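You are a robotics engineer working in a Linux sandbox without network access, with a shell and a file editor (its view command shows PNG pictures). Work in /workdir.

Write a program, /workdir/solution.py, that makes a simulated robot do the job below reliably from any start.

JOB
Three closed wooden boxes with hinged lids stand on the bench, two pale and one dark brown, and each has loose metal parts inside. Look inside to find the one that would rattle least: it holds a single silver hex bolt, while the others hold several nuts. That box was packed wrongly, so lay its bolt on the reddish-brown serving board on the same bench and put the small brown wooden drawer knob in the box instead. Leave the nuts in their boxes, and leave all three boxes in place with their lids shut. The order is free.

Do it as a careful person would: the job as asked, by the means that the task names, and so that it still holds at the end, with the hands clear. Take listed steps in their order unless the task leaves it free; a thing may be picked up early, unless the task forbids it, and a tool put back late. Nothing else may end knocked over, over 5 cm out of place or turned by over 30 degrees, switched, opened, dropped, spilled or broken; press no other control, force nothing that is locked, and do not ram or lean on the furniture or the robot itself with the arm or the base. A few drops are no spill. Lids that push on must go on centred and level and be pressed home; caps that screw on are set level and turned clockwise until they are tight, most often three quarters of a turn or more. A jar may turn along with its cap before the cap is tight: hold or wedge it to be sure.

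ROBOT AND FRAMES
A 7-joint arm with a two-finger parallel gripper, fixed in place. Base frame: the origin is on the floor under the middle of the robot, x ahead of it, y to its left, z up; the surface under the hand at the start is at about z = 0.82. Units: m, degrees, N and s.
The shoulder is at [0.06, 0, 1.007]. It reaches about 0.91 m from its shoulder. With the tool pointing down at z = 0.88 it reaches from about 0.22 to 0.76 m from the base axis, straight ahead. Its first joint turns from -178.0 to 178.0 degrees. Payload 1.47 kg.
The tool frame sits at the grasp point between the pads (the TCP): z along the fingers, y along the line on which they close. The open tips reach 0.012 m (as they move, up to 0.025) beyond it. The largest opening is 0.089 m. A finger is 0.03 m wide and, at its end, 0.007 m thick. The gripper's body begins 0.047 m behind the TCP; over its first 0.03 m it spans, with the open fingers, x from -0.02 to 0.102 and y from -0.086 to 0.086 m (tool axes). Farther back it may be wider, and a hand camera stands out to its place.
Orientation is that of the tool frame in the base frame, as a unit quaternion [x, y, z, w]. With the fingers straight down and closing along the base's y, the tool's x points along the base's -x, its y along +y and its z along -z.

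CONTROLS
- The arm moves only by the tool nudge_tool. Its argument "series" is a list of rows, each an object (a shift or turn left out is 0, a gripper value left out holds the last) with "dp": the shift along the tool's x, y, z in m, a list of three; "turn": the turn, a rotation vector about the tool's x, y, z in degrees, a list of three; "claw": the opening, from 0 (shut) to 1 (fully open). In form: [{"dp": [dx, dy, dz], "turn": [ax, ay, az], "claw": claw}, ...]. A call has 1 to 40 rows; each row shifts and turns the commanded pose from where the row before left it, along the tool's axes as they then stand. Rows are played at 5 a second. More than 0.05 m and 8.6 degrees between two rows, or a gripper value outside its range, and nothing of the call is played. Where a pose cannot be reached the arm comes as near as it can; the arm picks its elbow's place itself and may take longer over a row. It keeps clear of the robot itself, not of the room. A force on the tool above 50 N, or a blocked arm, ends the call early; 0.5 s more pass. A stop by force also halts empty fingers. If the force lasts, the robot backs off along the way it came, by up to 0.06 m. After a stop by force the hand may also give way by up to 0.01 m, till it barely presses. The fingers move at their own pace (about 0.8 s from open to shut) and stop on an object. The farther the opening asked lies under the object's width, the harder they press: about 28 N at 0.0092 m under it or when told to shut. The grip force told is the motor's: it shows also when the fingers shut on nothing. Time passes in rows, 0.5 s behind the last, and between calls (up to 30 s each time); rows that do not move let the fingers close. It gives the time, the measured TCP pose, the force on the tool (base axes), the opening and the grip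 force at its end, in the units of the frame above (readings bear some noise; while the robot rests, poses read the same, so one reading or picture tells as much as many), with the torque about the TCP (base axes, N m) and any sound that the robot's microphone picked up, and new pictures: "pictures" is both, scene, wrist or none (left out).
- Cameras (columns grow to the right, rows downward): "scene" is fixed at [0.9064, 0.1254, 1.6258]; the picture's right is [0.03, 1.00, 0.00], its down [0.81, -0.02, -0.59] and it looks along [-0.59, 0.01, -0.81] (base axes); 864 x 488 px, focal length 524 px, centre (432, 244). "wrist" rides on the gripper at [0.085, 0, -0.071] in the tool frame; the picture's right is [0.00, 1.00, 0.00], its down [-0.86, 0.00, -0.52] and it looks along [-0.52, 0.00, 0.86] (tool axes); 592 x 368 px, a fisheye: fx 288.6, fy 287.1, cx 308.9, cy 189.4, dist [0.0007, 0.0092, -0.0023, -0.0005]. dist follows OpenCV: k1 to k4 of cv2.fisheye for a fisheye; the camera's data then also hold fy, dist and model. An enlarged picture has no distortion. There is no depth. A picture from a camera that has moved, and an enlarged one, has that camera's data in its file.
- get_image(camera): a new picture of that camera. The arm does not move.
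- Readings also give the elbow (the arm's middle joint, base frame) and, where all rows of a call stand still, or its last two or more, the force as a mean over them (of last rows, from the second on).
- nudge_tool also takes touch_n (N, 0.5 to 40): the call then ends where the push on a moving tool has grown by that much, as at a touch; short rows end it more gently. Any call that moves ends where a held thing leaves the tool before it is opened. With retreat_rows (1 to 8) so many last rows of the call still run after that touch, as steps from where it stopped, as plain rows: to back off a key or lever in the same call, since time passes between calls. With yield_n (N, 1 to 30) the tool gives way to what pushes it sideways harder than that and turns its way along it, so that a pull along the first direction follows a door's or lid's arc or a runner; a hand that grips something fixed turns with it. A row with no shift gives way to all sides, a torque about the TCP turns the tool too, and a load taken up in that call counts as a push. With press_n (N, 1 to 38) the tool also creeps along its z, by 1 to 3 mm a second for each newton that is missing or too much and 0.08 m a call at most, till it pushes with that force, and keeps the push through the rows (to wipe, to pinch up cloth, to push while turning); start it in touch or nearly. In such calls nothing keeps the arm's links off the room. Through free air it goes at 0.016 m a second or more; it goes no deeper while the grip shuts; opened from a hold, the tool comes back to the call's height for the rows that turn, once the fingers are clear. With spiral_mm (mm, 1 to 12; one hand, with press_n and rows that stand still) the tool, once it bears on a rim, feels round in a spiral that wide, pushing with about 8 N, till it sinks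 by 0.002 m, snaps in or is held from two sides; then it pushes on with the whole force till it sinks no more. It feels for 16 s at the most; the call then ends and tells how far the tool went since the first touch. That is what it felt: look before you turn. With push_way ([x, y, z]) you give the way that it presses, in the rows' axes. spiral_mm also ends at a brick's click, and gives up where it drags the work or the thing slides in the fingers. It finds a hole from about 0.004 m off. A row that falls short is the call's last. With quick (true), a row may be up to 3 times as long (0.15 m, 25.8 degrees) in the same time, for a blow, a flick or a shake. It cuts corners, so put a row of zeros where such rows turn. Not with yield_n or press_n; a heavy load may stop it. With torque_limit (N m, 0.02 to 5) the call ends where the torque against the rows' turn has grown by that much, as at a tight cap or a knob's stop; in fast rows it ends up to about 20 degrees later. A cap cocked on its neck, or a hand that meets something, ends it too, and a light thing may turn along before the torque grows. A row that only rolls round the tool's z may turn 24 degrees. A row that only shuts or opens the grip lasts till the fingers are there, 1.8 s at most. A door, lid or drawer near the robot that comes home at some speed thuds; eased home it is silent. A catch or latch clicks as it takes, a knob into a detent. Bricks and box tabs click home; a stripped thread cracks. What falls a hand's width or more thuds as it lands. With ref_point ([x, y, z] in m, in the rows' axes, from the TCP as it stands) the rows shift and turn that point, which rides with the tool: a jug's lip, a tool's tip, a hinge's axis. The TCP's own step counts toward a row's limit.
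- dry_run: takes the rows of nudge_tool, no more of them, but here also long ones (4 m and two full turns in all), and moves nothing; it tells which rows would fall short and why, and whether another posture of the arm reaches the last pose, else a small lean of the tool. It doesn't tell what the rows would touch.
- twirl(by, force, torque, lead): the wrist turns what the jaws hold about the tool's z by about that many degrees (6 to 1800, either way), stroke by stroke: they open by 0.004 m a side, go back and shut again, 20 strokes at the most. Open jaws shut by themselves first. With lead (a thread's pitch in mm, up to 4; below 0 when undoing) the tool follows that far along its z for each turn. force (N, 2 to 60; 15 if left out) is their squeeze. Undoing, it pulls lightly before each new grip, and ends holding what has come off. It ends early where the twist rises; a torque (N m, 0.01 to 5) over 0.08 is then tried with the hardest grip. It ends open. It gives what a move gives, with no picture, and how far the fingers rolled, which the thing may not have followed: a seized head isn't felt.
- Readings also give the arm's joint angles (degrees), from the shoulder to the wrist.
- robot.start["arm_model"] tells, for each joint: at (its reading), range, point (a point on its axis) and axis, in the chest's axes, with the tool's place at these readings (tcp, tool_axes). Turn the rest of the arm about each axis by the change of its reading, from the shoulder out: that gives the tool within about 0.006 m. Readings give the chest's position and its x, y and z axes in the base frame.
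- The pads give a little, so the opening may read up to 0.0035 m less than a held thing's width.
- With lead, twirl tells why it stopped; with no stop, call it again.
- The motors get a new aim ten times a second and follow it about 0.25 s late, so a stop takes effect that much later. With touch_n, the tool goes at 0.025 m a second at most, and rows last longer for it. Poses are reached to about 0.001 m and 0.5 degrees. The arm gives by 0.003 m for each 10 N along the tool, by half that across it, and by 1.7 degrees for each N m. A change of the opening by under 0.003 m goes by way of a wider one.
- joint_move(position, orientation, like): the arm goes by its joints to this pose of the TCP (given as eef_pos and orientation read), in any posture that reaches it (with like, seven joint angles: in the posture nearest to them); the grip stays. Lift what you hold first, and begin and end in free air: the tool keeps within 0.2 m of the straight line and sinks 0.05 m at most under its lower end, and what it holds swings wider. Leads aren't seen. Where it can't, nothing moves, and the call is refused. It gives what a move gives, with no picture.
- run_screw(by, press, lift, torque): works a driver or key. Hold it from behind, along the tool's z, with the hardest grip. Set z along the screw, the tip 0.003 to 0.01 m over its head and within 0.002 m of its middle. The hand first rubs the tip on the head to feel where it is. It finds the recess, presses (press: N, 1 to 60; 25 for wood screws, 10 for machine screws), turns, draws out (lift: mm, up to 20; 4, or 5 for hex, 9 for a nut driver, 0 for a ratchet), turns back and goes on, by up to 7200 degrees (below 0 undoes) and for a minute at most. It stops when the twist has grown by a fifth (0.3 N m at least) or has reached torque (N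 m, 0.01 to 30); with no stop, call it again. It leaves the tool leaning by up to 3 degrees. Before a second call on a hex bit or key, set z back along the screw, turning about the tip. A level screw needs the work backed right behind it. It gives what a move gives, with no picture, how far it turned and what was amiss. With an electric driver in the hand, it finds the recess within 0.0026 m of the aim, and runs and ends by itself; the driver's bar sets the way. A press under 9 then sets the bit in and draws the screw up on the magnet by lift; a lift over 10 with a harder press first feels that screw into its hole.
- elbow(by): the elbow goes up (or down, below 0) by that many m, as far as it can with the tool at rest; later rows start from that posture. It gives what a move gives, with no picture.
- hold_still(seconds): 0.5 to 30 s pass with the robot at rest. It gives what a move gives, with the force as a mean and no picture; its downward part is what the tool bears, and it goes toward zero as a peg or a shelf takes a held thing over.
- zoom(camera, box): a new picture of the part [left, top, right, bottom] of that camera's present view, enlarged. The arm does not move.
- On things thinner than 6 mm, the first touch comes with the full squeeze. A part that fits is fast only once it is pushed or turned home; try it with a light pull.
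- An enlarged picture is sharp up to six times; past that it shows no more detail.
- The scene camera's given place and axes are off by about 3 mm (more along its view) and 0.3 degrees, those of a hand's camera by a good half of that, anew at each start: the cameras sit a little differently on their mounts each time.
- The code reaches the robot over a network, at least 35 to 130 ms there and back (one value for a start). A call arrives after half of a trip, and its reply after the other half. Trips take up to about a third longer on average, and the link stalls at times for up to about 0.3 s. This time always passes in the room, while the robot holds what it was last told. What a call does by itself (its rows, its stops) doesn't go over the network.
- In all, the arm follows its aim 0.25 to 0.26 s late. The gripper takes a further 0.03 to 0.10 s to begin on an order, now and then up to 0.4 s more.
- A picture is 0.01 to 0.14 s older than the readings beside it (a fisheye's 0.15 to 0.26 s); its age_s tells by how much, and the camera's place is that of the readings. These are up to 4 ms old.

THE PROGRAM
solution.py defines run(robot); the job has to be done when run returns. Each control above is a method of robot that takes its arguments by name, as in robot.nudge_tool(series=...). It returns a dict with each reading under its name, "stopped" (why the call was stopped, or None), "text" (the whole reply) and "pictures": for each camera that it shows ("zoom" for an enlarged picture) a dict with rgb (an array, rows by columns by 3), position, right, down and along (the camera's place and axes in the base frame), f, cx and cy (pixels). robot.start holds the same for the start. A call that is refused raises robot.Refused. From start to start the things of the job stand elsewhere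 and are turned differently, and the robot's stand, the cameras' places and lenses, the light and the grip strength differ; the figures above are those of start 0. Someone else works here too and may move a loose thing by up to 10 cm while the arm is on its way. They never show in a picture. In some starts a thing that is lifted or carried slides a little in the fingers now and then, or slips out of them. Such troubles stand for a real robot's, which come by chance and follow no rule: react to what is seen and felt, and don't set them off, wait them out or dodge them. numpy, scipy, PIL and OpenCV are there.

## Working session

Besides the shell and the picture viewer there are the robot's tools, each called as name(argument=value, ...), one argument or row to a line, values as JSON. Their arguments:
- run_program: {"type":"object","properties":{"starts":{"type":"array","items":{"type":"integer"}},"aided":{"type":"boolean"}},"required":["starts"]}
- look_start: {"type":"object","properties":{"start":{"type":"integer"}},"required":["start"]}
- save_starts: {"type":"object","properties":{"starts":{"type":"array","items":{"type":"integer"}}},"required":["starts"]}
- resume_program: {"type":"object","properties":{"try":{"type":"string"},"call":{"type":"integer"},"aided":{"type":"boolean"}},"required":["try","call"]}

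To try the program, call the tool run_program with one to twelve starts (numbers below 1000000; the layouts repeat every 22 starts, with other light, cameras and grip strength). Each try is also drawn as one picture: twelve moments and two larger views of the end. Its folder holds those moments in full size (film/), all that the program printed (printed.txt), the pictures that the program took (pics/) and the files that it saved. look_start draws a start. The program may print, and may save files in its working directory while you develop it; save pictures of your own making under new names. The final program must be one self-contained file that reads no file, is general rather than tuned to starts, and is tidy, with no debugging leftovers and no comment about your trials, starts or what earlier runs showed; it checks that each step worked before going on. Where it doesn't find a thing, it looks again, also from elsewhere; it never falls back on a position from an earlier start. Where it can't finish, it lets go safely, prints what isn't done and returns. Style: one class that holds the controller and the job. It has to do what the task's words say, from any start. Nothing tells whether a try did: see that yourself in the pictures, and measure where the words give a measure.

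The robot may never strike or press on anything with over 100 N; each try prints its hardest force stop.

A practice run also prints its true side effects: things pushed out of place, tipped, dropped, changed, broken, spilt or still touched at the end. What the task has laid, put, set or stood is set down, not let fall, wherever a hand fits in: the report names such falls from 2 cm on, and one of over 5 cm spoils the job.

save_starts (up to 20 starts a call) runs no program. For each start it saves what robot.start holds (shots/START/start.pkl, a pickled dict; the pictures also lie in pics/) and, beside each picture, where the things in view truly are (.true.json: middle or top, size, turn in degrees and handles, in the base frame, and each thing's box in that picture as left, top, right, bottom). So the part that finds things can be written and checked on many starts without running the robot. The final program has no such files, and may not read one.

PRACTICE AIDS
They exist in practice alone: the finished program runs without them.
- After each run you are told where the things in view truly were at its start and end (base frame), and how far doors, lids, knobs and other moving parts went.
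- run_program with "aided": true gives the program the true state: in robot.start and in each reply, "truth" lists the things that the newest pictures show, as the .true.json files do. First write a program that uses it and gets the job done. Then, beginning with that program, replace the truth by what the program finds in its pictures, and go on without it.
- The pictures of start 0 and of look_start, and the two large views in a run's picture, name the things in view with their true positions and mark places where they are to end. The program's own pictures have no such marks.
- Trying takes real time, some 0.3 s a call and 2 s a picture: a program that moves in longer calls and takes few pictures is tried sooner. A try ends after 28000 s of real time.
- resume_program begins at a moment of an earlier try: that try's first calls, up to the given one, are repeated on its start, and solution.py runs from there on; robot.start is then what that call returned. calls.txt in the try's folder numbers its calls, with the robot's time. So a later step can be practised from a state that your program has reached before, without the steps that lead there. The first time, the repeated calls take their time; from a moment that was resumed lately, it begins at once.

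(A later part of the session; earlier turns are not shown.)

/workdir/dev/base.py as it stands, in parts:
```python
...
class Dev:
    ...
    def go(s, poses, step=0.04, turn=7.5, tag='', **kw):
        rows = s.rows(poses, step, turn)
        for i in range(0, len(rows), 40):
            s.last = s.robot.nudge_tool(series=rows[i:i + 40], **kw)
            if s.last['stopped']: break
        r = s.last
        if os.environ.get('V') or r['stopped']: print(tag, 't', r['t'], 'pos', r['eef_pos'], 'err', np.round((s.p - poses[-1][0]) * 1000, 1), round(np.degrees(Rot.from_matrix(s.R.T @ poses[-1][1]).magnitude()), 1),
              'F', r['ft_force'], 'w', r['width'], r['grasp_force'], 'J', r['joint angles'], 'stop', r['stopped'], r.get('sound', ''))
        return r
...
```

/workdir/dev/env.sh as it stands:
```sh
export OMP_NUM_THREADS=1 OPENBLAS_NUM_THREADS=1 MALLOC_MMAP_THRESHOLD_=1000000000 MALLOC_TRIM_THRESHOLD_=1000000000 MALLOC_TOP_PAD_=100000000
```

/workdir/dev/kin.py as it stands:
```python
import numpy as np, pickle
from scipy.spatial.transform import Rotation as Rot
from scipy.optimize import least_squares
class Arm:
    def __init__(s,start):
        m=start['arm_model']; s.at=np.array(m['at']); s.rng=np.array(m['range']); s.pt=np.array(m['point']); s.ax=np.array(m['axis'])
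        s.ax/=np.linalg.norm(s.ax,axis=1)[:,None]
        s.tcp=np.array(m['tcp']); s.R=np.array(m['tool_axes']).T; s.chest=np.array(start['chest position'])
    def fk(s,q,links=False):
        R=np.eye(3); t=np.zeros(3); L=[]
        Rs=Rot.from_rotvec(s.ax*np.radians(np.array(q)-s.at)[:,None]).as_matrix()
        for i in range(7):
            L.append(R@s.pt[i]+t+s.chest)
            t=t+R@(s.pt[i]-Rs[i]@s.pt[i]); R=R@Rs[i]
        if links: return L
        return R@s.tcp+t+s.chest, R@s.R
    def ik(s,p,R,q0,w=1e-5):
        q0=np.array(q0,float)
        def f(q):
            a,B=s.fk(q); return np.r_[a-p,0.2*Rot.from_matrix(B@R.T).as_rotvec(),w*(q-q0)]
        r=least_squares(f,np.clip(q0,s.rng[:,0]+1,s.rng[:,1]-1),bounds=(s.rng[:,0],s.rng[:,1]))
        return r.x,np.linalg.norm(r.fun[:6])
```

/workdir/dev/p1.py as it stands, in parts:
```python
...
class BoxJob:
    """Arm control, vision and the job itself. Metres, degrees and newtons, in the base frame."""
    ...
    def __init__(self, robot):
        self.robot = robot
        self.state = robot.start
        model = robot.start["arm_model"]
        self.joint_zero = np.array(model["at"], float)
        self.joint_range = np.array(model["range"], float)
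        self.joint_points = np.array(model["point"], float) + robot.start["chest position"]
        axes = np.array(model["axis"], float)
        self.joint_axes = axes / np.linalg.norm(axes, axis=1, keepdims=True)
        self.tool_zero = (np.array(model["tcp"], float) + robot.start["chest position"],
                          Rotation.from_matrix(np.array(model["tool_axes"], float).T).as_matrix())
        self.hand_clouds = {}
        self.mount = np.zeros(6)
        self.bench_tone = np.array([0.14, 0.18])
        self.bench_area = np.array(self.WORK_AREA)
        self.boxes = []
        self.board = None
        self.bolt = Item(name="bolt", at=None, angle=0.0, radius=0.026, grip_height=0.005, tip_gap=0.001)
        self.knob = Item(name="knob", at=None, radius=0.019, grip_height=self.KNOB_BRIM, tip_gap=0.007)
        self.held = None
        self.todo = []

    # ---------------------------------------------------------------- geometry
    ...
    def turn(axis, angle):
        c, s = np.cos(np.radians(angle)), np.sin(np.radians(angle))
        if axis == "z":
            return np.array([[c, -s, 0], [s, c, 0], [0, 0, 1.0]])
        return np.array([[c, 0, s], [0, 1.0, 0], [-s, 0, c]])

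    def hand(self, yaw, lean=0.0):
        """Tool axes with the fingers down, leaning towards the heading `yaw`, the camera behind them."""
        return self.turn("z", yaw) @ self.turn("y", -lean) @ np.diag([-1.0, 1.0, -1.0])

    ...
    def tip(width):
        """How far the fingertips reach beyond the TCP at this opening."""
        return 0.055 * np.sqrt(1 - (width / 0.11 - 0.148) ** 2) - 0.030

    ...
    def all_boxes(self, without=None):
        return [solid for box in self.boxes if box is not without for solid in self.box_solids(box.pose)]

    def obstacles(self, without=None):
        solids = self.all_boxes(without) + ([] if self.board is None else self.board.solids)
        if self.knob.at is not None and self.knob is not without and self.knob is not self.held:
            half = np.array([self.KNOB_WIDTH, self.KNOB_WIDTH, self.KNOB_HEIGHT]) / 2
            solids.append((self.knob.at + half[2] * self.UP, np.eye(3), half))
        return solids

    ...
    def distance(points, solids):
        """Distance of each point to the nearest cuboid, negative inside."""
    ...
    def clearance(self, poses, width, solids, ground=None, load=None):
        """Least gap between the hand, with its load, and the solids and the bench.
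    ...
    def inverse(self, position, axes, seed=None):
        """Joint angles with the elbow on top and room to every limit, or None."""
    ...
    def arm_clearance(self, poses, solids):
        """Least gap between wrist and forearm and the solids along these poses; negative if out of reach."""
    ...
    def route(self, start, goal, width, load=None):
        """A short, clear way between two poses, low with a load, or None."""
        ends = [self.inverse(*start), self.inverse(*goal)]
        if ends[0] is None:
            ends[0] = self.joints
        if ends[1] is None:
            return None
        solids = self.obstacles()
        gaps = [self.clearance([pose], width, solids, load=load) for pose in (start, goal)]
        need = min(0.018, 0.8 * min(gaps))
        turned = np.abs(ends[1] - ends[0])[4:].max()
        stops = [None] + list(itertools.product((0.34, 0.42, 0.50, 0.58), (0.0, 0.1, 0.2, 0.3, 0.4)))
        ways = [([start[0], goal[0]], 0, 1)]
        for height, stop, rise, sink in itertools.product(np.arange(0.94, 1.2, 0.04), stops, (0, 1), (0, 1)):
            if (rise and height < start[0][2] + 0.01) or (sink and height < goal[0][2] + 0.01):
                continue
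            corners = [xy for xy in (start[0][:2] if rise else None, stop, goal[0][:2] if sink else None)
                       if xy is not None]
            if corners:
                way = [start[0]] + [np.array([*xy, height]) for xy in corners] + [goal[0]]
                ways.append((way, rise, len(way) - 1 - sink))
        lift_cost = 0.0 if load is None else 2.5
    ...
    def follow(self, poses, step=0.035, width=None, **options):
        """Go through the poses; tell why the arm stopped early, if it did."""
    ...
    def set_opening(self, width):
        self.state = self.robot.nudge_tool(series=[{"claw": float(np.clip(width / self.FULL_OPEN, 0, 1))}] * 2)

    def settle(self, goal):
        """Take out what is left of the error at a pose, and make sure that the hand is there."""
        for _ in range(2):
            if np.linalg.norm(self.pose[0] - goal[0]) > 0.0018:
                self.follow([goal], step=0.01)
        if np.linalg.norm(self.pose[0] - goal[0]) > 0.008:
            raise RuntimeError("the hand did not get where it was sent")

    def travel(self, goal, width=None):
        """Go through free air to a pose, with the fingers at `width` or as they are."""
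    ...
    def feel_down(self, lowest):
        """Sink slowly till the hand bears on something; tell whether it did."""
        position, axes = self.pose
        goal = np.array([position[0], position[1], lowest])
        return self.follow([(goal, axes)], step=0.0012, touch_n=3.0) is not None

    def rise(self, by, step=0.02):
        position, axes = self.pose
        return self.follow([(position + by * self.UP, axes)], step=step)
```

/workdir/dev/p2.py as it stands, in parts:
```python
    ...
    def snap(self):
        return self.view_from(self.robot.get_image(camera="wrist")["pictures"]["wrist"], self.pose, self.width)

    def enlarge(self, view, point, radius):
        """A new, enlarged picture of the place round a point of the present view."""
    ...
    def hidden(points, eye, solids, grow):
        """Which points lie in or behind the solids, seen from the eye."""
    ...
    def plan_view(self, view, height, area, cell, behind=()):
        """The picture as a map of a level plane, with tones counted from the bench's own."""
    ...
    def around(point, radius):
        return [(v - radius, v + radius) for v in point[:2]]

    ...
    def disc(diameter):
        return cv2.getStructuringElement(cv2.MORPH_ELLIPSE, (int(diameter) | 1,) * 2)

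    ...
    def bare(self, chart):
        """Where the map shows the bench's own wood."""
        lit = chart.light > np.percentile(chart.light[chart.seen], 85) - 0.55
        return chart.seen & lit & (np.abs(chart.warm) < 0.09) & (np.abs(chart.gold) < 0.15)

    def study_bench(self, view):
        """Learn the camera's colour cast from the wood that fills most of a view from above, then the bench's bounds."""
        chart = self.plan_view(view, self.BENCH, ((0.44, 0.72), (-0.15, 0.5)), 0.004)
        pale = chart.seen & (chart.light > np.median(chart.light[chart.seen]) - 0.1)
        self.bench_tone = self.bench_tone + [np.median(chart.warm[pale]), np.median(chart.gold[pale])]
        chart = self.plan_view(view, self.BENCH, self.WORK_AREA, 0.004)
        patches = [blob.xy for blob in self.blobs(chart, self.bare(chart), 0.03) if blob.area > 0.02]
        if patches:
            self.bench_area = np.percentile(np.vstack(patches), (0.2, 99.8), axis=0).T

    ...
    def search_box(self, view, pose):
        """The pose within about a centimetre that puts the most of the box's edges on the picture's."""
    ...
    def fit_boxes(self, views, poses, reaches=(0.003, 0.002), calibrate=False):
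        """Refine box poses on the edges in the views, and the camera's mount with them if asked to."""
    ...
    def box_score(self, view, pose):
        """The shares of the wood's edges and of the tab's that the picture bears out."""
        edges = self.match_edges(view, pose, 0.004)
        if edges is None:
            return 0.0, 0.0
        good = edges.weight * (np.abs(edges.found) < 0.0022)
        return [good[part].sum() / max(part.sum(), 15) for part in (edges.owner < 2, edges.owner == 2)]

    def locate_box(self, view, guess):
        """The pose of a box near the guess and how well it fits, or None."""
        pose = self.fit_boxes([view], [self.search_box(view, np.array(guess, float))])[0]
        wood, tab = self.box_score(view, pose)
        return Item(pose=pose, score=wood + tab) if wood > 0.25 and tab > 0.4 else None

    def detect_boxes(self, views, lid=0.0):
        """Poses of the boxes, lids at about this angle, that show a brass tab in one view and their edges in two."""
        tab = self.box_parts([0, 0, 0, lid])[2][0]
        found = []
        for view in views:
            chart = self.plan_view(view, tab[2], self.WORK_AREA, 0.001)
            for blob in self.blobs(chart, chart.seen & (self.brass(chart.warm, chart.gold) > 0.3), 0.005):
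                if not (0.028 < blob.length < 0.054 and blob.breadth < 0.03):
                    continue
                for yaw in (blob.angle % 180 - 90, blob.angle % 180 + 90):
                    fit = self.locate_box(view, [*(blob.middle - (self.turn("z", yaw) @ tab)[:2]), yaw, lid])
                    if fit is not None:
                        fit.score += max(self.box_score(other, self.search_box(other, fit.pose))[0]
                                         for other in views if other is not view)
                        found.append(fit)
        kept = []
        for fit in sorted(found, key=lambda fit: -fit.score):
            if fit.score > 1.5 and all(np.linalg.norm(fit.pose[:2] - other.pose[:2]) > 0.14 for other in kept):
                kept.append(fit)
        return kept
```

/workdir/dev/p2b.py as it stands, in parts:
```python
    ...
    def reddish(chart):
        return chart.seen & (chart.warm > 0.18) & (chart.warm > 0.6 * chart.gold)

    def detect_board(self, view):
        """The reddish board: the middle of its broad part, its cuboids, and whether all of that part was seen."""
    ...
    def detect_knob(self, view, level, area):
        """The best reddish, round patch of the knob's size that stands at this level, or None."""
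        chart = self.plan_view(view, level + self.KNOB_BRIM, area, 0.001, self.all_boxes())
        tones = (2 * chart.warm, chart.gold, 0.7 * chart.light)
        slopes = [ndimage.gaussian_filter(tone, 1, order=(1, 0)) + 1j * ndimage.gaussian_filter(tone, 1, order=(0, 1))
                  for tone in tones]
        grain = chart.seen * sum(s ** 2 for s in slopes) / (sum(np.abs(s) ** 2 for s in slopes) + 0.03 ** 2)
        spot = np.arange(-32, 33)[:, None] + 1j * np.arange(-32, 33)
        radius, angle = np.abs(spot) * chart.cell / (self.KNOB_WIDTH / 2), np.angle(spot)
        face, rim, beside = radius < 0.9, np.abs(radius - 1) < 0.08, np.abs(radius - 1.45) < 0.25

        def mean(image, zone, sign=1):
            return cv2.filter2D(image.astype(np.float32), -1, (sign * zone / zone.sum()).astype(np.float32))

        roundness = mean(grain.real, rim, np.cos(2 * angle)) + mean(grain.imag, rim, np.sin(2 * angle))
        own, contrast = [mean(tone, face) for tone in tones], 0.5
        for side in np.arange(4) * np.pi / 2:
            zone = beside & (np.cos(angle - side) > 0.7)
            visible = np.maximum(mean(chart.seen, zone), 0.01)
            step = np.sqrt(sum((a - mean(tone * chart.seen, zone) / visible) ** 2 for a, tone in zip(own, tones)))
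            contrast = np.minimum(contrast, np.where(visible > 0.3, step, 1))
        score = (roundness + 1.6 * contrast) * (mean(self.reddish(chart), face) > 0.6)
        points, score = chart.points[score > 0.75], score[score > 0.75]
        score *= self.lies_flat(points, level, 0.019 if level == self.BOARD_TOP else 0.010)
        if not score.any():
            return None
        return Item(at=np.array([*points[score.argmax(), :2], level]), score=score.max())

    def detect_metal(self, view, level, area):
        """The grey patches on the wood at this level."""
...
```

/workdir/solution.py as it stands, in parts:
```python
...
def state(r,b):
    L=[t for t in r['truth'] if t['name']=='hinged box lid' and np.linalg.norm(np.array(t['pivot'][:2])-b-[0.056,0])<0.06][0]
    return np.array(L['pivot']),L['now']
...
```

```bash
cd /workdir/dev && . ./env.sh; python - <<'E'
s=open('p1.py').read()
s=s.replace('''        self.bolt = Item(name="bolt", at=None, angle=0.0, radius=0.026, grip_height=0.005, tip_gap=0.001)
        self.knob = Item(name="knob", at=None, radius=0.019, grip_height=self.KNOB_BRIM, tip_gap=0.007)
        self.held = None
        self.todo = []
''','''        self.bolt = Item(name="bolt", at=None, angle=0.0, detect=self.detect_bolt, grip_height=0.005, tip_gap=0.001)
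        self.knob = Item(name="knob", at=None, angle=0.0, detect=self.detect_knob, grip_height=self.KNOB_BRIM,
                         tip_gap=0.007)
        self.held = None
        self.bolt_box = None
        self.bench_map = None
''')
s=s.replace("np.arange(0.94, 1.2, 0.04)","np.arange(0.89, 1.2, 0.035)")
s=s.replace("need = min(0.018, 0.8 * min(gaps))","need = min(0.018, min(gaps) - 0.002)")
s=s.replace('''    def rise(self, by, step=0.02):
        position, axes = self.pose
        return self.follow([(position + by * self.UP, axes)], step=step)
''','''    def shift(self, offset, step=0.02, **options):
        position, axes = self.pose
        return self.follow([(position + offset, axes)], step=step, **options)

    def check_hold(self):
        """Notice when the thing in the hand is gone."""
        if self.held is not None and self.width < 0.003:
            thing, self.held = self.held, None
            thing.at = np.array([*self.pose[0][:2], self.BENCH]) if thing is self.bolt else None
            raise RuntimeError(f"the {thing.name} slipped out of the fingers")

''')
open('p1.py','w').write(s)
s=open('p2.py').read()
s=s.replace('''        chart = self.plan_view(view, self.BENCH, self.WORK_AREA, 0.004)
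        patches''','''        chart = self.bench_map = self.plan_view(view, self.BENCH, self.WORK_AREA, 0.004)
        patches''')
open('p2.py','w').write(s)
s=open('p2b.py').read()
s=s.replace("return Item(at=np.array([*points[score.argmax(), :2], level]), score=score.max())","return Item(at=np.array([*points[score.argmax(), :2], level]), angle=0.0, score=score.max())")
open('p2b.py','w').write(s)
E
cat > p3.py <<'E'
    # ---------------------------------------------------------------- looking about

    def camera_pose(self, eye, axes):
        return eye - axes @ self.CAMERA, axes

    def look_at(self, point, distance, used=None):
        """A picture of a point from as straight above as can be had, but not from a place in `used`."""
        used = [] if used is None else used
        rim = point + 0.02 * self.CORNERS * [1, 1, 0] + 0.02 * self.UP
        options = []
        for slant, yaw in itertools.product((0, 12, -12, 24, 36), range(-180, 180, 30)):
            eye = point - distance * self.hand(yaw, slant)[:, 2]
            pose = self.camera_pose(eye, self.hand(yaw, slant + 6 - self.CAMERA_LEAN))
            if any(np.linalg.norm(eye - other) < 0.25 * distance for other in used):
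                continue
            joints = self.inverse(*pose)
            if joints is not None and self.clearance([pose], self.FULL_OPEN, self.obstacles()) > 0.02 \
                    and self.arm_clearance([pose], self.obstacles()) > 0.015:
                covered = self.hidden(rim, eye, self.all_boxes(), 0.0).mean()
                options.append((5 * abs(slant) + np.abs(joints - self.joints).max() + 400 * covered, pose, eye))
        if not options:
            raise RuntimeError("the camera cannot get over the place")
        _, pose, eye = min(options, key=lambda option: option[0])
        used.append(eye)
        self.travel(pose, None if self.held else self.FULL_OPEN)
        return self.snap()

    def sweep(self, near):
        """Pictures of one part of the bench after the other, beginning near a point."""
        spots = [np.array([x, y, self.BENCH]) for x in (0.46, 0.68) for y in (-0.05, 0.2, 0.45)]
        for spot in sorted(spots, key=lambda spot: np.linalg.norm(spot[:2] - near[:2])):
            try:
                yield self.look_at(spot, 0.36)
            except RuntimeError as error:
                print(f"Passing over a part of the bench: {error}")

    def find_boxes(self):
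        """Survey the bench from above, and calibrate the hand camera on the boxes from opposite sides."""
        lookouts = [(np.array([0.50, 0.22, 1.17]), self.hand(180, -31)), (np.array([0.45, 0.33, 1.14]), self.hand(0)),
                    (np.array([0.48, 0.42, 1.17]), self.hand(180, -38)), (np.array([0.46, 0.16, 1.15]), self.hand(0)),
                    (np.array([0.38, 0.45, 1.15]), self.hand(15))]
        views, found = [], []
        for lookout in lookouts:
            self.state = self.robot.joint_move(
                position=lookout[0].tolist(), orientation=Rotation.from_matrix(lookout[1]).as_quat().tolist(),
                like=self.inverse(*lookout).tolist())
            views.append(self.snap())
            if len(views) == 1:
                self.study_bench(views[0])
            else:
                found = [fit for fit in self.detect_boxes(views) if fit.score > 1.85][:3]
            if len(found) == 3:
                break
        else:
            raise RuntimeError(f"only {len(found)} of the three boxes were seen")
        found.sort(key=lambda fit: np.linalg.norm(fit.pose[:2]))
        self.boxes = [Item(pose=fit.pose, from_above=True, has_nuts=False) for fit in found]
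        self.board = self.detect_board(views[0])
        self.spot(self.knob, views[0], [(self.BENCH, self.bench_area)])
        self.choose_reach(self.boxes[0])
        position, axes = self.tab_pose(self.boxes[0], 0)
        self.travel((position + [-0.02, 0, 0.15], axes), self.FULL_OPEN)
        poses = self.fit_boxes(views + [self.snap()], [box.pose for box in self.boxes],
                               (0.006, 0.005, 0.004, 0.003, 0.002), calibrate=True)
        for box, pose in zip(self.boxes, poses):
            box.pose = pose

    def find_board(self):
        """Make sure of the board's place with a picture from above."""
        near = self.pose[0] if self.board is None else self.board.at
        for view in itertools.chain([] if self.board is None else [self.look_at(near, 0.30)], self.sweep(near)):
            board, used = self.detect_board(view), []
            while board is not None and not board.whole and len(used) < 3:
                board = self.detect_board(self.look_at(board.at, 0.30, used))
            if board is not None and board.whole:
                self.board = board
                return
        raise RuntimeError("the reddish board was not found")

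    def supports(self, near=None, radius=0.0):
        """The levels that a loose thing may lie on, each with the area to search, or those near a point."""
        places = [(self.FLOOR if box.pose[3] > 45 else self.LID_TOP, self.around(box.pose, 0.11)) for box in self.boxes]
        if self.board is not None:
            places.append((self.BOARD_TOP, self.around(self.board.at, 0.17)))
        places.append((self.BENCH, self.bench_area + [-0.04, 0.04]))
        if near is not None:
            limits = self.around(near, radius + 0.035)
            places = [(level, np.c_[np.maximum(area, limits)[:, 0], np.minimum(area, limits)[:, 1]])
                      for level, area in places]
        return [(level, area) for level, area in places if np.diff(area).min() > 0.05]

    def spot(self, thing, view, places):
        """Look for the bolt or the knob in a picture, and note where it is; tell whether it is there."""
        found = [fit for fit in (thing.detect(view, level, area) for level, area in places) if fit]
        if found:
            best = max(found, key=lambda fit: fit.score)
            thing.at, thing.angle = best.at, best.angle
        return bool(found)

    def confirm(self, thing, view):
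        """Measure a thing again in an enlarged picture of the place where it is thought to be."""
        return self.spot(thing, self.enlarge(view, thing.at, 0.05), self.supports(thing.at, 0.025))

    def find(self, thing):
        """Find the bolt or the knob: first where it was last, then all over the bench; always confirm from close by."""
        near = self.pose[0] if thing.at is None else thing.at
        first = []
        if thing.at is not None:
            first = [self.look_at(near, 0.26)]
            if self.confirm(thing, first[0]):
                return
        inside = (self.look_in(box) for box in self.boxes if box.pose[3] > 45)
        for view in itertools.chain(first, inside, self.sweep(near)):
            if self.spot(thing, view, self.supports()):
                try:
                    if self.confirm(thing, self.look_at(thing.at, 0.26)):
                        return
                except RuntimeError as error:
                    print(f"Passing over something like the {thing.name}: {error}")
        thing.at = None
        raise RuntimeError(f"the {thing.name} was not found")

    # ---------------------------------------------------------------- lids

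    def tab_pose(self, box, angle, sag=0.0):
        """The hand with its pads' corners on the tab: from above, or nearly level for a box farther off."""
        x, y, yaw, _ = box.pose
        axes = self.hand(yaw, 15 + 0.05 * angle) if box.from_above else self.hand(yaw + 180, -55 - 0.15 * angle)
        grip = [x, y, self.BENCH - sag] + self.turn("z", yaw) @ (self.HINGE + self.turn("y", angle) @ self.TAB_GRIP)
        return grip - axes @ self.PAD_CORNER, axes

    def choose_reach(self, box):
        others = self.obstacles(without=box)
        for box.from_above in (True, False):
            arc = [self.tab_pose(box, angle) for angle in range(0, 101, 20)]
            if min(self.arm_clearance(arc, others), self.clearance(arc, 0.055, others)) > 0.004:
                return
        raise RuntimeError("a lid is out of reach")

    def look_in(self, box):
        """A picture of a box from above, from which its place and its lid's angle are measured anew."""
        for attempt in range(3):
            x, y, yaw, lid = box.pose
            offset, axes = ([-0.065, 0, 0.28], self.hand(yaw)) if box.from_above else (
                [-0.03, 0, 0.31], self.hand(yaw + 180, -45))
            eye = [x, y, self.BENCH] + self.turn("z", yaw) @ (offset + attempt * np.array([-0.03, 0, 0.02]))
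            self.travel(self.camera_pose(eye, axes), None if self.held else self.FULL_OPEN)
            view = self.snap()
            if self.measure_box(box, view, (lid, self.LID_OPEN, 0, 88)):
                return view
        raise RuntimeError("a box was not seen where it stood")

    def measure_box(self, box, view, angles):
        """Update a box's pose from a picture, trying its lid at each of the angles; tell whether it was seen."""
        for angle in angles:
            fit = self.locate_box(view, [*box.pose[:3], angle])
            if fit is not None and fit.score > 1.15:
                box.pose = fit.pose
                return True
        for angle in {0.0 if angle < 45 else self.LID_OPEN for angle in angles}:
            for fit in self.detect_boxes([view], angle):
                if np.linalg.norm(fit.pose[:2] - box.pose[:2]) < 0.12:
                    box.pose = fit.pose
                    return True
        return False

    def pinching(self):
        return abs(self.width - 2 * self.TAB[1][1]) < 0.004 and self.state["grasp_force"] > 1.0

    def swing_lid(self, box, angles, sags):
        """Pinch the tab lightly by its sides, so that it can turn between the pads, and lead it round the hinge."""
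        start = self.tab_pose(box, box.pose[3])
        if self.follow([start], step=0.01, touch_n=8.0):
            raise RuntimeError("the fingers met something on their way to a tab")
        self.settle(start)
        for squeeze in (0.0383, 0.0374, 0.0364):
            self.set_opening(squeeze)
            if self.state["grasp_force"] > 2.5:
                break
        if not self.pinching():
            raise RuntimeError("the fingers did not get hold of a tab")
        arc = [self.tab_pose(box, angle, sag) for angle, sag in zip(angles, sags)]
        stopped = self.follow(arc, step=0.012)
        held = self.pinching()
        if stopped and held:
            reached = np.argmin([np.linalg.norm(position - self.pose[0]) for position, _ in arc])
            self.follow(arc[:reached][::-1] + [start], step=0.008)
        self.set_opening(0.055)
        self.shift(0.01 * self.UP - 0.035 * self.pose[1][:, 2])
        box.pose[3] = angles[-1] if held and not stopped else self.LID_OPEN

    def before_tab(self, box):
        position, axes = self.tab_pose(box, box.pose[3])
        return position - 0.04 * axes[:, 2], axes

    def open_lid(self, box):
        """Open a box, if it is shut, and give a picture of its inside."""
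        for _ in range(4):
            if box.pose[3] < 45:
                self.choose_reach(box)
                self.travel(self.before_tab(box), 0.055)
                expected = box.pose
                if self.measure_box(box, self.snap(), [0]):
                    if np.linalg.norm(box.pose[:2] - expected[:2]) > 0.006:
                        continue
                    angles = np.linspace(0, self.LID_OPEN, 26)[1:]
                    self.swing_lid(box, angles, 0.0015 * np.sin(np.radians(angles)) ** 2)
            view = self.look_in(box)
            if box.pose[3] > 45:
                return view
        raise RuntimeError("a lid did not stay open")

    def shut_lid(self, box):
        """Ease a lid shut, and see that it is."""
        for _ in range(3):
            self.look_in(box)
            if box.pose[3] < 45:
                return
            self.travel(self.before_tab(box), 0.055)
            angles = np.r_[np.arange(box.pose[3] - 4, 9, -4), 7.5, 5.5, 4, np.linspace(3, 0, 11)]
            self.swing_lid(box, angles, 0.001 * np.clip(np.minimum(box.pose[3] - angles, angles) / 20, 0, 1))
            if box.pose[3] < 45 and self.measure_box(box, self.snap(), [0]):
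                return
            box.pose[3] = self.LID_OPEN
        raise RuntimeError("a lid did not shut")

    # ---------------------------------------------------------------- picking up and setting down

    def grips(self, thing):
        """The ways to take a thing, as (yaw, its width between the pads, the opening to come with)."""
        if thing is self.knob:
            return [(yaw, self.KNOB_WIDTH, opening) for opening in (0.062, 0.048) for yaw in range(-180, 180, 30)]
        return [(thing.angle + turn, self.BOLT_SHANK, 0.028) for turn in (0, 180)] + [
            (thing.angle + turn, self.BOLT_LENGTH, 0.062) for turn in (90, 270)]

    def grip_pose(self, thing, at, yaw, lean, width):
        """The hand round a thing that lies at a point, the fingers' lowest corner just clear of the ground."""
        axes, slope = self.hand(yaw, lean), np.radians(lean)
        aside = 0.010 * np.clip(lean / 15, -1, 1) if thing is self.bolt else 0.0
        depth = (thing.grip_height - thing.tip_gap - (0.016 - abs(aside)) * abs(np.sin(slope))) / np.cos(slope)
        return at + thing.grip_height * self.UP - axes @ [aside, 0, self.tip(width) - depth], axes

    def load_points(self, thing, lean, width):
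        """Points on a thing that is held this way, in tool axes."""
        half = [self.KNOB_WIDTH / 2.4] * 2 if thing is self.knob else (
            [0.007, 0.025] if width > 0.03 else [0.025, 0.007])
        position, axes = self.grip_pose(thing, np.zeros(3), 0, lean, width)
        return ((self.CORNERS + self.UP) * [*half, thing.grip_height / 2] - position) @ axes

    def way_in(self, thing, at, yaw, lean, width, opening, loaded):
        """The better straight way to a grip, along the fingers or plumb, with the gap that it leaves."""
        position, axes = self.grip_pose(thing, at, yaw, lean, width)
        way = Item(at=at, yaw=yaw, lean=lean, width=width, opening=opening, gap=-1.0, worth=-1.0)
        joints = self.inverse(position, axes)
        solids, load = self.obstacles(without=thing), self.load_points(thing, lean, width) if loaded else None
        for back in [] if joints is None else [-axes[:, 2], self.UP][:2 if lean else 1]:
            line = [(position + distance * back, axes) for distance in np.linspace(0, 0.10, 6)]
            gap = min(self.clearance(line, opening, solids, at[2], load), 0.014)
            if gap > way.gap:
                gap = min(gap, self.arm_clearance(line[::5], solids))
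            if gap > way.gap:
                way.gap, way.back = gap, back
                way.worth = gap - 1e-4 * abs(lean) - 1.5e-5 * np.abs(joints - self.joints).max()
        return way

    def best_set_down(self, thing, spots, lean, width):
        opening = width + 0.012
        return max((self.way_in(thing, at, yaw, lean, width, opening, True)
                    for at in spots for yaw in range(-180, 180, 30)), key=lambda way: way.worth)

    def choose_grip(self, thing, spots):
        """The grip with the most room both where the thing lies and where it is to go, or None."""
        best, most = None, -1.0
        for lean in (0, 8, 15, 22, 30, -15, -30):
            if most > 0.011 - 1e-4 * abs(lean):
                break
            ways = [self.way_in(thing, thing.at, yaw, lean, width, opening, False)
                    for yaw, width, opening in self.grips(thing)]
            way = max(ways, key=lambda way: way.worth + 0.1 * (way.opening - way.width))
            if way.gap > 0.001 and way.worth > most:
                onward = self.best_set_down(thing, spots, lean, way.width)
                if onward.gap > 0.001 and min(way.worth, onward.worth + 0.002) > most:
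                    best, most = way, min(way.worth, onward.worth + 0.002)
        return best

    def lift_height(self, at):
        return 0.078 if at[2] == self.FLOOR else 0.03

    def pick_up(self, thing, spots):
        """Take up a thing so that it can be set down at one of the spots; False if no grip has room for that."""
        for _ in range(4):
            way = self.choose_grip(thing, spots)
            if way is None:
                return False
            position, axes = self.grip_pose(thing, thing.at, way.yaw, way.lean, way.width)
            self.travel((position + 0.10 * way.back, axes), way.opening)
            angle = thing.angle
            if not self.confirm(thing, self.snap()):
                self.find(thing)
                continue
            turned = (thing.angle - angle + 90) % 180 - 90
            if np.linalg.norm(thing.at - way.at) < 0.012 and abs(turned) < 8:
                break
        else:
            raise RuntimeError(f"the {thing.name} was not where the hand came for it")
        position, axes = self.grip_pose(thing, thing.at, way.yaw + turned, way.lean, way.width)
        stop = position + (0.006 if thing is self.bolt else 0) * way.back
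        if self.follow([(position + 0.085 * way.back, axes), (stop, axes)], step=0.01, touch_n=6.0):
            raise RuntimeError(f"the fingers met something on their way to the {thing.name}")
        self.settle((stop, axes))
        if thing is self.bolt and self.feel_down(position[2] - 0.008):
            self.shift((self.tip(way.width) - self.tip(way.opening) + thing.tip_gap) * self.UP)
        self.set_opening(0)
        if not 0.6 * way.width < self.width < way.width + 0.008:
            raise RuntimeError(f"the fingers did not get hold of the {thing.name}")
        thing.lean, thing.width, thing.load = way.lean, way.width, self.load_points(thing, way.lean, way.width)
        self.held = thing
        self.shift(self.lift_height(thing.at) * way.back / way.back[2], step=0.012)
        self.check_hold()
        return True

    def carry_over(self, spots):
        """Bring the thing in the hand over the spot that has the most room; give the way down to it."""
        thing = self.held
        way = self.best_set_down(thing, spots, thing.lean, thing.width)
        if way.gap < 0:
            raise RuntimeError(f"there is no room to set the {thing.name} down")
        position, axes = self.grip_pose(thing, way.at, way.yaw, way.lean, way.width)
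        self.travel((position + self.lift_height(way.at) * way.back / way.back[2], axes))
        return way

    def set_down(self, way):
        """Lower the thing in the hand till it bears on the ground, let go and back off."""
        thing = self.held
        position, axes = self.grip_pose(thing, way.at, way.yaw, way.lean, way.width)
        touched = self.follow([(position + 0.010 * self.UP, axes)], step=0.006, touch_n=5.0)
        self.check_hold()
        touched = touched or self.feel_down(position[2] - 0.008)
        self.check_hold()
        if not touched or self.pose[0][2] > position[2] + 0.022:
            raise RuntimeError(f"the {thing.name} did not come to rest at the height expected")
        self.held, thing.at = None, way.at
        self.set_opening(self.width + 0.012)
        self.shift(0.09 * way.back, step=0.012)

    def free_spots(self, near):
        """Bare places on the bench, well away from the boxes and within easy reach, the nearest first."""
        chart = self.bench_map
        points = chart.points[cv2.erode(self.bare(chart).astype(np.uint8), self.disc(0.06 / chart.cell)) > 0][::23]
        points = points.astype(float) * [1, 1, 0] + self.BENCH * self.UP
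        room = np.minimum(self.distance(points, self.all_boxes()) - 0.04, self.distance(points, self.obstacles()))
        worth = np.minimum(room, 0.06) - np.maximum(np.linalg.norm(points[:, :2], axis=1) - 0.68, 0)
        return points[np.argsort(0.05 * np.linalg.norm(points - near, axis=1) - worth)[:3]]

    # ---------------------------------------------------------------- the job

    def find_bolt_box(self):
        """Look into the boxes, the nearest first, and shut again each that holds nuts."""
        for box in self.boxes:
            if not box.has_nuts:
                view, used, middle = self.open_lid(box), [], np.array([*box.pose[:2], self.FLOOR])
                while True:
                    close, area = self.enlarge(view, middle, 0.08), self.around(box.pose, 0.085)
                    nuts = [b for b in self.detect_metal(close, self.FLOOR, area) if b.area > 0.012 * b.length]
                    if self.spot(self.bolt, close, [(self.FLOOR, area)]) and not nuts:
                        self.bolt_box = box
                        return
                    box.has_nuts = sum(nut.area for nut in nuts) > 0.0004
                    if box.has_nuts or len(used) == 2:
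                        break
                    view = self.look_at(middle, 0.28, used)
            if box.pose[3] > 45:
                self.shut_lid(box)
        raise RuntimeError("no box showed a single bolt")

    def bolt_on_board(self):
        inset = -self.distance((self.bolt.at - 0.008 * self.UP)[None], [
            (self.board.solids[0][0], self.board.solids[0][1], self.board.solids[0][2] + self.UP)])[0]
        return self.bolt.at[2] == self.BOARD_TOP and inset > 0.028

    def lay_bolt(self):
        """Take the bolt from wherever it is, lay it in the middle of the board and see that it lies there."""
        self.find_board()
        if self.held is None:
            if self.bolt_box.pose[3] > 45 and self.bolt.at is not None and self.bolt.at[2] == self.FLOOR:
                self.spot(self.bolt, self.look_in(self.bolt_box), self.supports(self.bolt_box.pose, 0.06))
            else:
                self.find(self.bolt)
            if self.bolt_on_board():
                return
            if not self.pick_up(self.bolt, [self.board.at]):
                raise RuntimeError("there is no room to grip the bolt")
        way = self.carry_over([self.board.at])
        chart = self.plan_view(self.snap(), self.BOARD_TOP, self.around(self.board.at, 0.036), 0.002, self.all_boxes())
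        if self.reddish(chart).sum() < 0.9 * chart.seen.sum():
            self.find_board()
            way = self.carry_over([self.board.at])
        self.set_down(way)
        self.find_board()
        self.find(self.bolt)
        if not self.bolt_on_board():
            raise RuntimeError("the bolt does not lie well on the board")

    def knob_in_box(self):
        return self.knob.at[2] == self.FLOOR and np.linalg.norm(self.knob.at[:2] - self.bolt_box.pose[:2]) < 0.08

    def put_knob_in(self):
        """Stand the knob in the bolt's box; if the lid is in the way of that, move the knob to a free place first."""
        box = self.bolt_box

        def places():
            x, y, yaw, _ = box.pose
            return [[x, y, self.FLOOR] + self.turn("z", yaw) @ [ahead, 0, 0] for ahead in (-0.002, -0.010)]

        if self.held is not None and self.held is not self.knob:
            self.let_go()
        if self.held is None:
            self.open_lid(box)
            self.find(self.knob)
            if self.knob_in_box():
                return
            if not self.pick_up(self.knob, places()):
                aside = self.free_spots(self.knob.at)
                if not self.pick_up(self.knob, aside):
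                    self.shut_lid(box)
                    if not self.pick_up(self.knob, aside):
                        raise RuntimeError("there is no room to grip the knob")
                self.set_down(self.carry_over(aside))
                return self.put_knob_in()
        elif box.pose[3] < 45:
            self.let_go()
            return self.put_knob_in()
        self.set_down(self.carry_over(places()))
        view = self.look_in(box)
        if not (self.confirm(self.knob, view) and self.knob_in_box()):
            raise RuntimeError("the knob was not seen in the box")

    def shut_all(self):
        for box in self.boxes:
            if box.pose[3] > 45:
                self.shut_lid(box)

    def let_go(self):
        """Set whatever is in the hand down on a free part of the bench."""
        if self.held is not None:
            self.set_down(self.carry_over(self.free_spots(self.pose[0])))

    def back_off(self):
        """Get the hand into free air after something went wrong."""
        if self.held is None and self.width < 0.046:
            self.set_opening(self.width + 0.014)
        width, solids = max(self.width, 0.02), self.obstacles(without=self.knob)
        position, axes = self.pose
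        if self.clearance([self.pose], width, solids) < 0.018:
            back = max((-axes[:, 2], self.UP), key=lambda back: self.clearance(
                [(position + distance * back, axes) for distance in (0.03, 0.06, 0.09)], width, solids))
            self.shift(0.09 * back, step=0.012)
            self.check_hold()

    def withdraw(self):
        self.travel((np.array([0.42, 0.22, 1.14]), self.hand(0)), None if self.held else self.FULL_OPEN)

    def attempt(self, step, tries):
        """Do a step, and if it fails, do it again from a clear pose; tell whether it was done."""
        for count in range(tries):
            try:
                if count:
                    self.back_off()
                step()
                return True
            except (RuntimeError, self.robot.Refused) as error:
                print(f"Trouble: {error}")
        self.recover()
        return False

    def recover(self):
        for step in (self.back_off, self.let_go):
            try:
                step()
            except (RuntimeError, self.robot.Refused) as error:
                print(f"Trouble: {error}")

    def run(self):
        known = self.attempt(self.find_boxes, 2) and self.attempt(self.find_bolt_box, 4)
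        done = {"finding the box with the bolt": known,
                "laying the bolt on the board": known and self.attempt(self.lay_bolt, 6),
                "putting the knob in the box": known and self.attempt(self.put_knob_in, 6),
                "shutting the lids": self.attempt(self.shut_all, 4),
                "getting the hand clear": self.attempt(self.withdraw, 2)}
        missing = [name for name, worked in done.items() if not worked]
        print("Not done: " + ", ".join(missing) + "." if missing else "The job is done.")


def run(robot):
    BoxJob(robot).run()
E
cat > tail.py <<'E'


# ---- dev tracing
import time, pickle
_T0 = time.time()
def _fmt(v):
    if isinstance(v, np.ndarray): return np.round(v, 4).tolist() if v.size < 10 else '..'
    if isinstance(v, (float, np.floating)): return round(float(v), 4)
    if isinstance(v, Item): return {k: _fmt(x) for k, x in vars(v).items() if k in ('name', 'pose', 'at', 'angle', 'yaw', 'lean', 'width', 'opening', 'gap', 'score', 'whole', 'back')}
    if isinstance(v, (list, tuple)): return [_fmt(x) for x in v[:3]]
    return v
def _wrap(name):
    f = getattr(BoxJob, name)
    def g(self, *a, **k):
        r = f(self, *a, **k)
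        s = self.state
        line = f"{s['t']:6.1f} {time.time()-_T0:5.0f} {name} "
        if name in ('follow', 'set_opening'):
            line += f"{k} -> {r} p={s['eef_pos']} F={s['ft_force']} w={s['width']}/{s['grasp_force']} J={np.round(s['joint angles']).astype(int).tolist()} {s.get('heard', '')}"
            if name == 'follow': line += f" err={np.round((self.pose[0]-list(a[0])[-1][0])*1000,1)}"
        elif name in ('spot', 'measure_box'): line += f"{r} {_fmt(a[0])}"
        else: line += str(_fmt(r))
        open('trace.txt', 'a').write(line + '\n')
        return r
    setattr(BoxJob, name, g)
for _n in ('follow', 'set_opening', 'spot', 'measure_box', 'choose_grip', 'carry_over', 'detect_board', 'detect_knob'): _wrap(_n)
_run = run
def run(robot):
    J = BoxJob(robot)
    try: J.run()
    finally:
        pickle.dump(dict(mount=J.mount, tone=J.bench_tone, area=J.bench_area), open('calib.pkl', 'wb'))
        print('t', J.state['t'], 'wall', round(time.time() - _T0))
E
cat > build.sh <<'E'
cd /workdir; cat dev/p1.py dev/p2.py dev/p2b.py dev/p3.py > solution.py; for f in "$@"; do cat dev/$f.py >> solution.py; done; python -m py_compile solution.py && wc -l solution.py
E
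python - <<'E'
s=open('/workdir/dev/p2.py').read()
s=s.replace('''                        fit.score += max(self.box_score(other, self.search_box(other, fit.pose))[0]
                                         for other in views if other is not view)
''','''                        fit.score += max((self.box_score(other, self.search_box(other, fit.pose))[0]
                                          for other in views if other is not view), default=0.5)
''').replace("fit.score > 1.5 and all","fit.score > 1.85 and all")
open('/workdir/dev/p2.py','w').write(s)
s=open('/workdir/dev/p3.py').read()
s=s.replace("found = [fit for fit in self.detect_boxes(views) if fit.score > 1.85][:3]","found = self.detect_boxes(views)[:3]")
open('/workdir/dev/p3.py','w').write(s)
E
sh build.sh tail
```

```text
1248 solution.py
```

run_program(
  starts=[0],
)

```text
start 0: the program ran to its end; ended at 133 s after 82 calls; force stops 0; side effects: none; picture: runs/010_start0/film.png
truly, at the start (base frame, m): hinged box lid middle [0.469, 0.27, 0.886], turned to -0.0 degrees (shut 0.0, open 100.0); serving board middle [0.475, 0.051, 0.828], turned -105.0 degrees; drawer knob middle [0.668, 0.183, 0.837], turned -103.0 degrees; hinged box middle [0.47, 0.27, 0.85], turned -90.0 degrees; third bench vice jaw middle [0.346, -0.06, 0.788], slid to 0.006 (shut 0.0, open 0.06); third bench vice handle middle [0.298, -0.06, 0.78], turned to 540.0 degrees (shut 0.0, open 5400.0); serving board middle [0.583, -0.16, 0.828], turned -71.0 degrees
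truly, at the end (base frame, m): hinged box lid middle [0.466, 0.27, 0.886], turned to -0.0 degrees (shut 0.0, open 100.0); hex bolt middle [0.466, 0.27, 0.833], turned -89.0 degrees; serving board middle [0.475, 0.051, 0.828], turned -105.0 degrees; drawer knob middle [0.487, 0.271, 0.844], turned -58.0 degrees; hinged box top [0.468, 0.27, 0.828], turned -90.0 degrees; hinged box middle [0.468, 0.27, 0.85], turned -90.0 degrees; hinged box lid middle [0.469, 0.49, 0.886], turned to -0.0 degrees (shut 0.0, open 100.0); hinged box middle [0.47, 0.49, 0.85], turned -90.0 degrees; hinged box lid middle [0.669, 0.44, 0.886], turned to -0.0 degrees (shut 0.0, open 100.0); hinged box middle [0.67, 0.44, 0.85], turned -90.0 degrees
truly, parts that move: hinged box lid turns from 0 (shut) to 100 (open) degrees: -0 at the start, -0 to 97 on the way, 97 at the end; third bench vice jaw slides from 0 (shut) to 60 (open) mm: 6 at the start, 6 to 6 on the way, 6 at the end; third bench vice handle turns from 0 (shut) to 5400 (open) degrees: 540 at the start, 540 to 540 on the way, 540 at the end; hinged box lid turns from 0 (shut) to 100 (open) degrees: -0 at the start, -0 to -0 on the way, -0 at the end; hinged box lid turns from 0 (shut) to 100 (open) degrees: -0 at the start, -0 to -0 on the way, -0 at the end; hinged box lid turns from 0 (shut) to 100 (open) degrees: -0 at the start, -0 to -0 on the way, -0 at the end; hinged box lid turns from 0 (shut) to 100 (open) degrees: 97 at the start, 97 to 97.1 on the way, 97.1 at the end; hinged box lid turns from 0 (shut) to 100 (open) degrees: 97 at the start, 97 to 97 on the way, 97 at the end
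Trouble: there is no room to grip the bolt
Trouble: there is no room to grip the bolt
Trouble: there is no room to grip the bolt
Trouble: there is no room to grip the bolt
Trouble: there is no room to grip the bolt
Trouble: there is no room to grip the bolt
Not done: laying the bolt on the board.
t 133.0 wall 187
```

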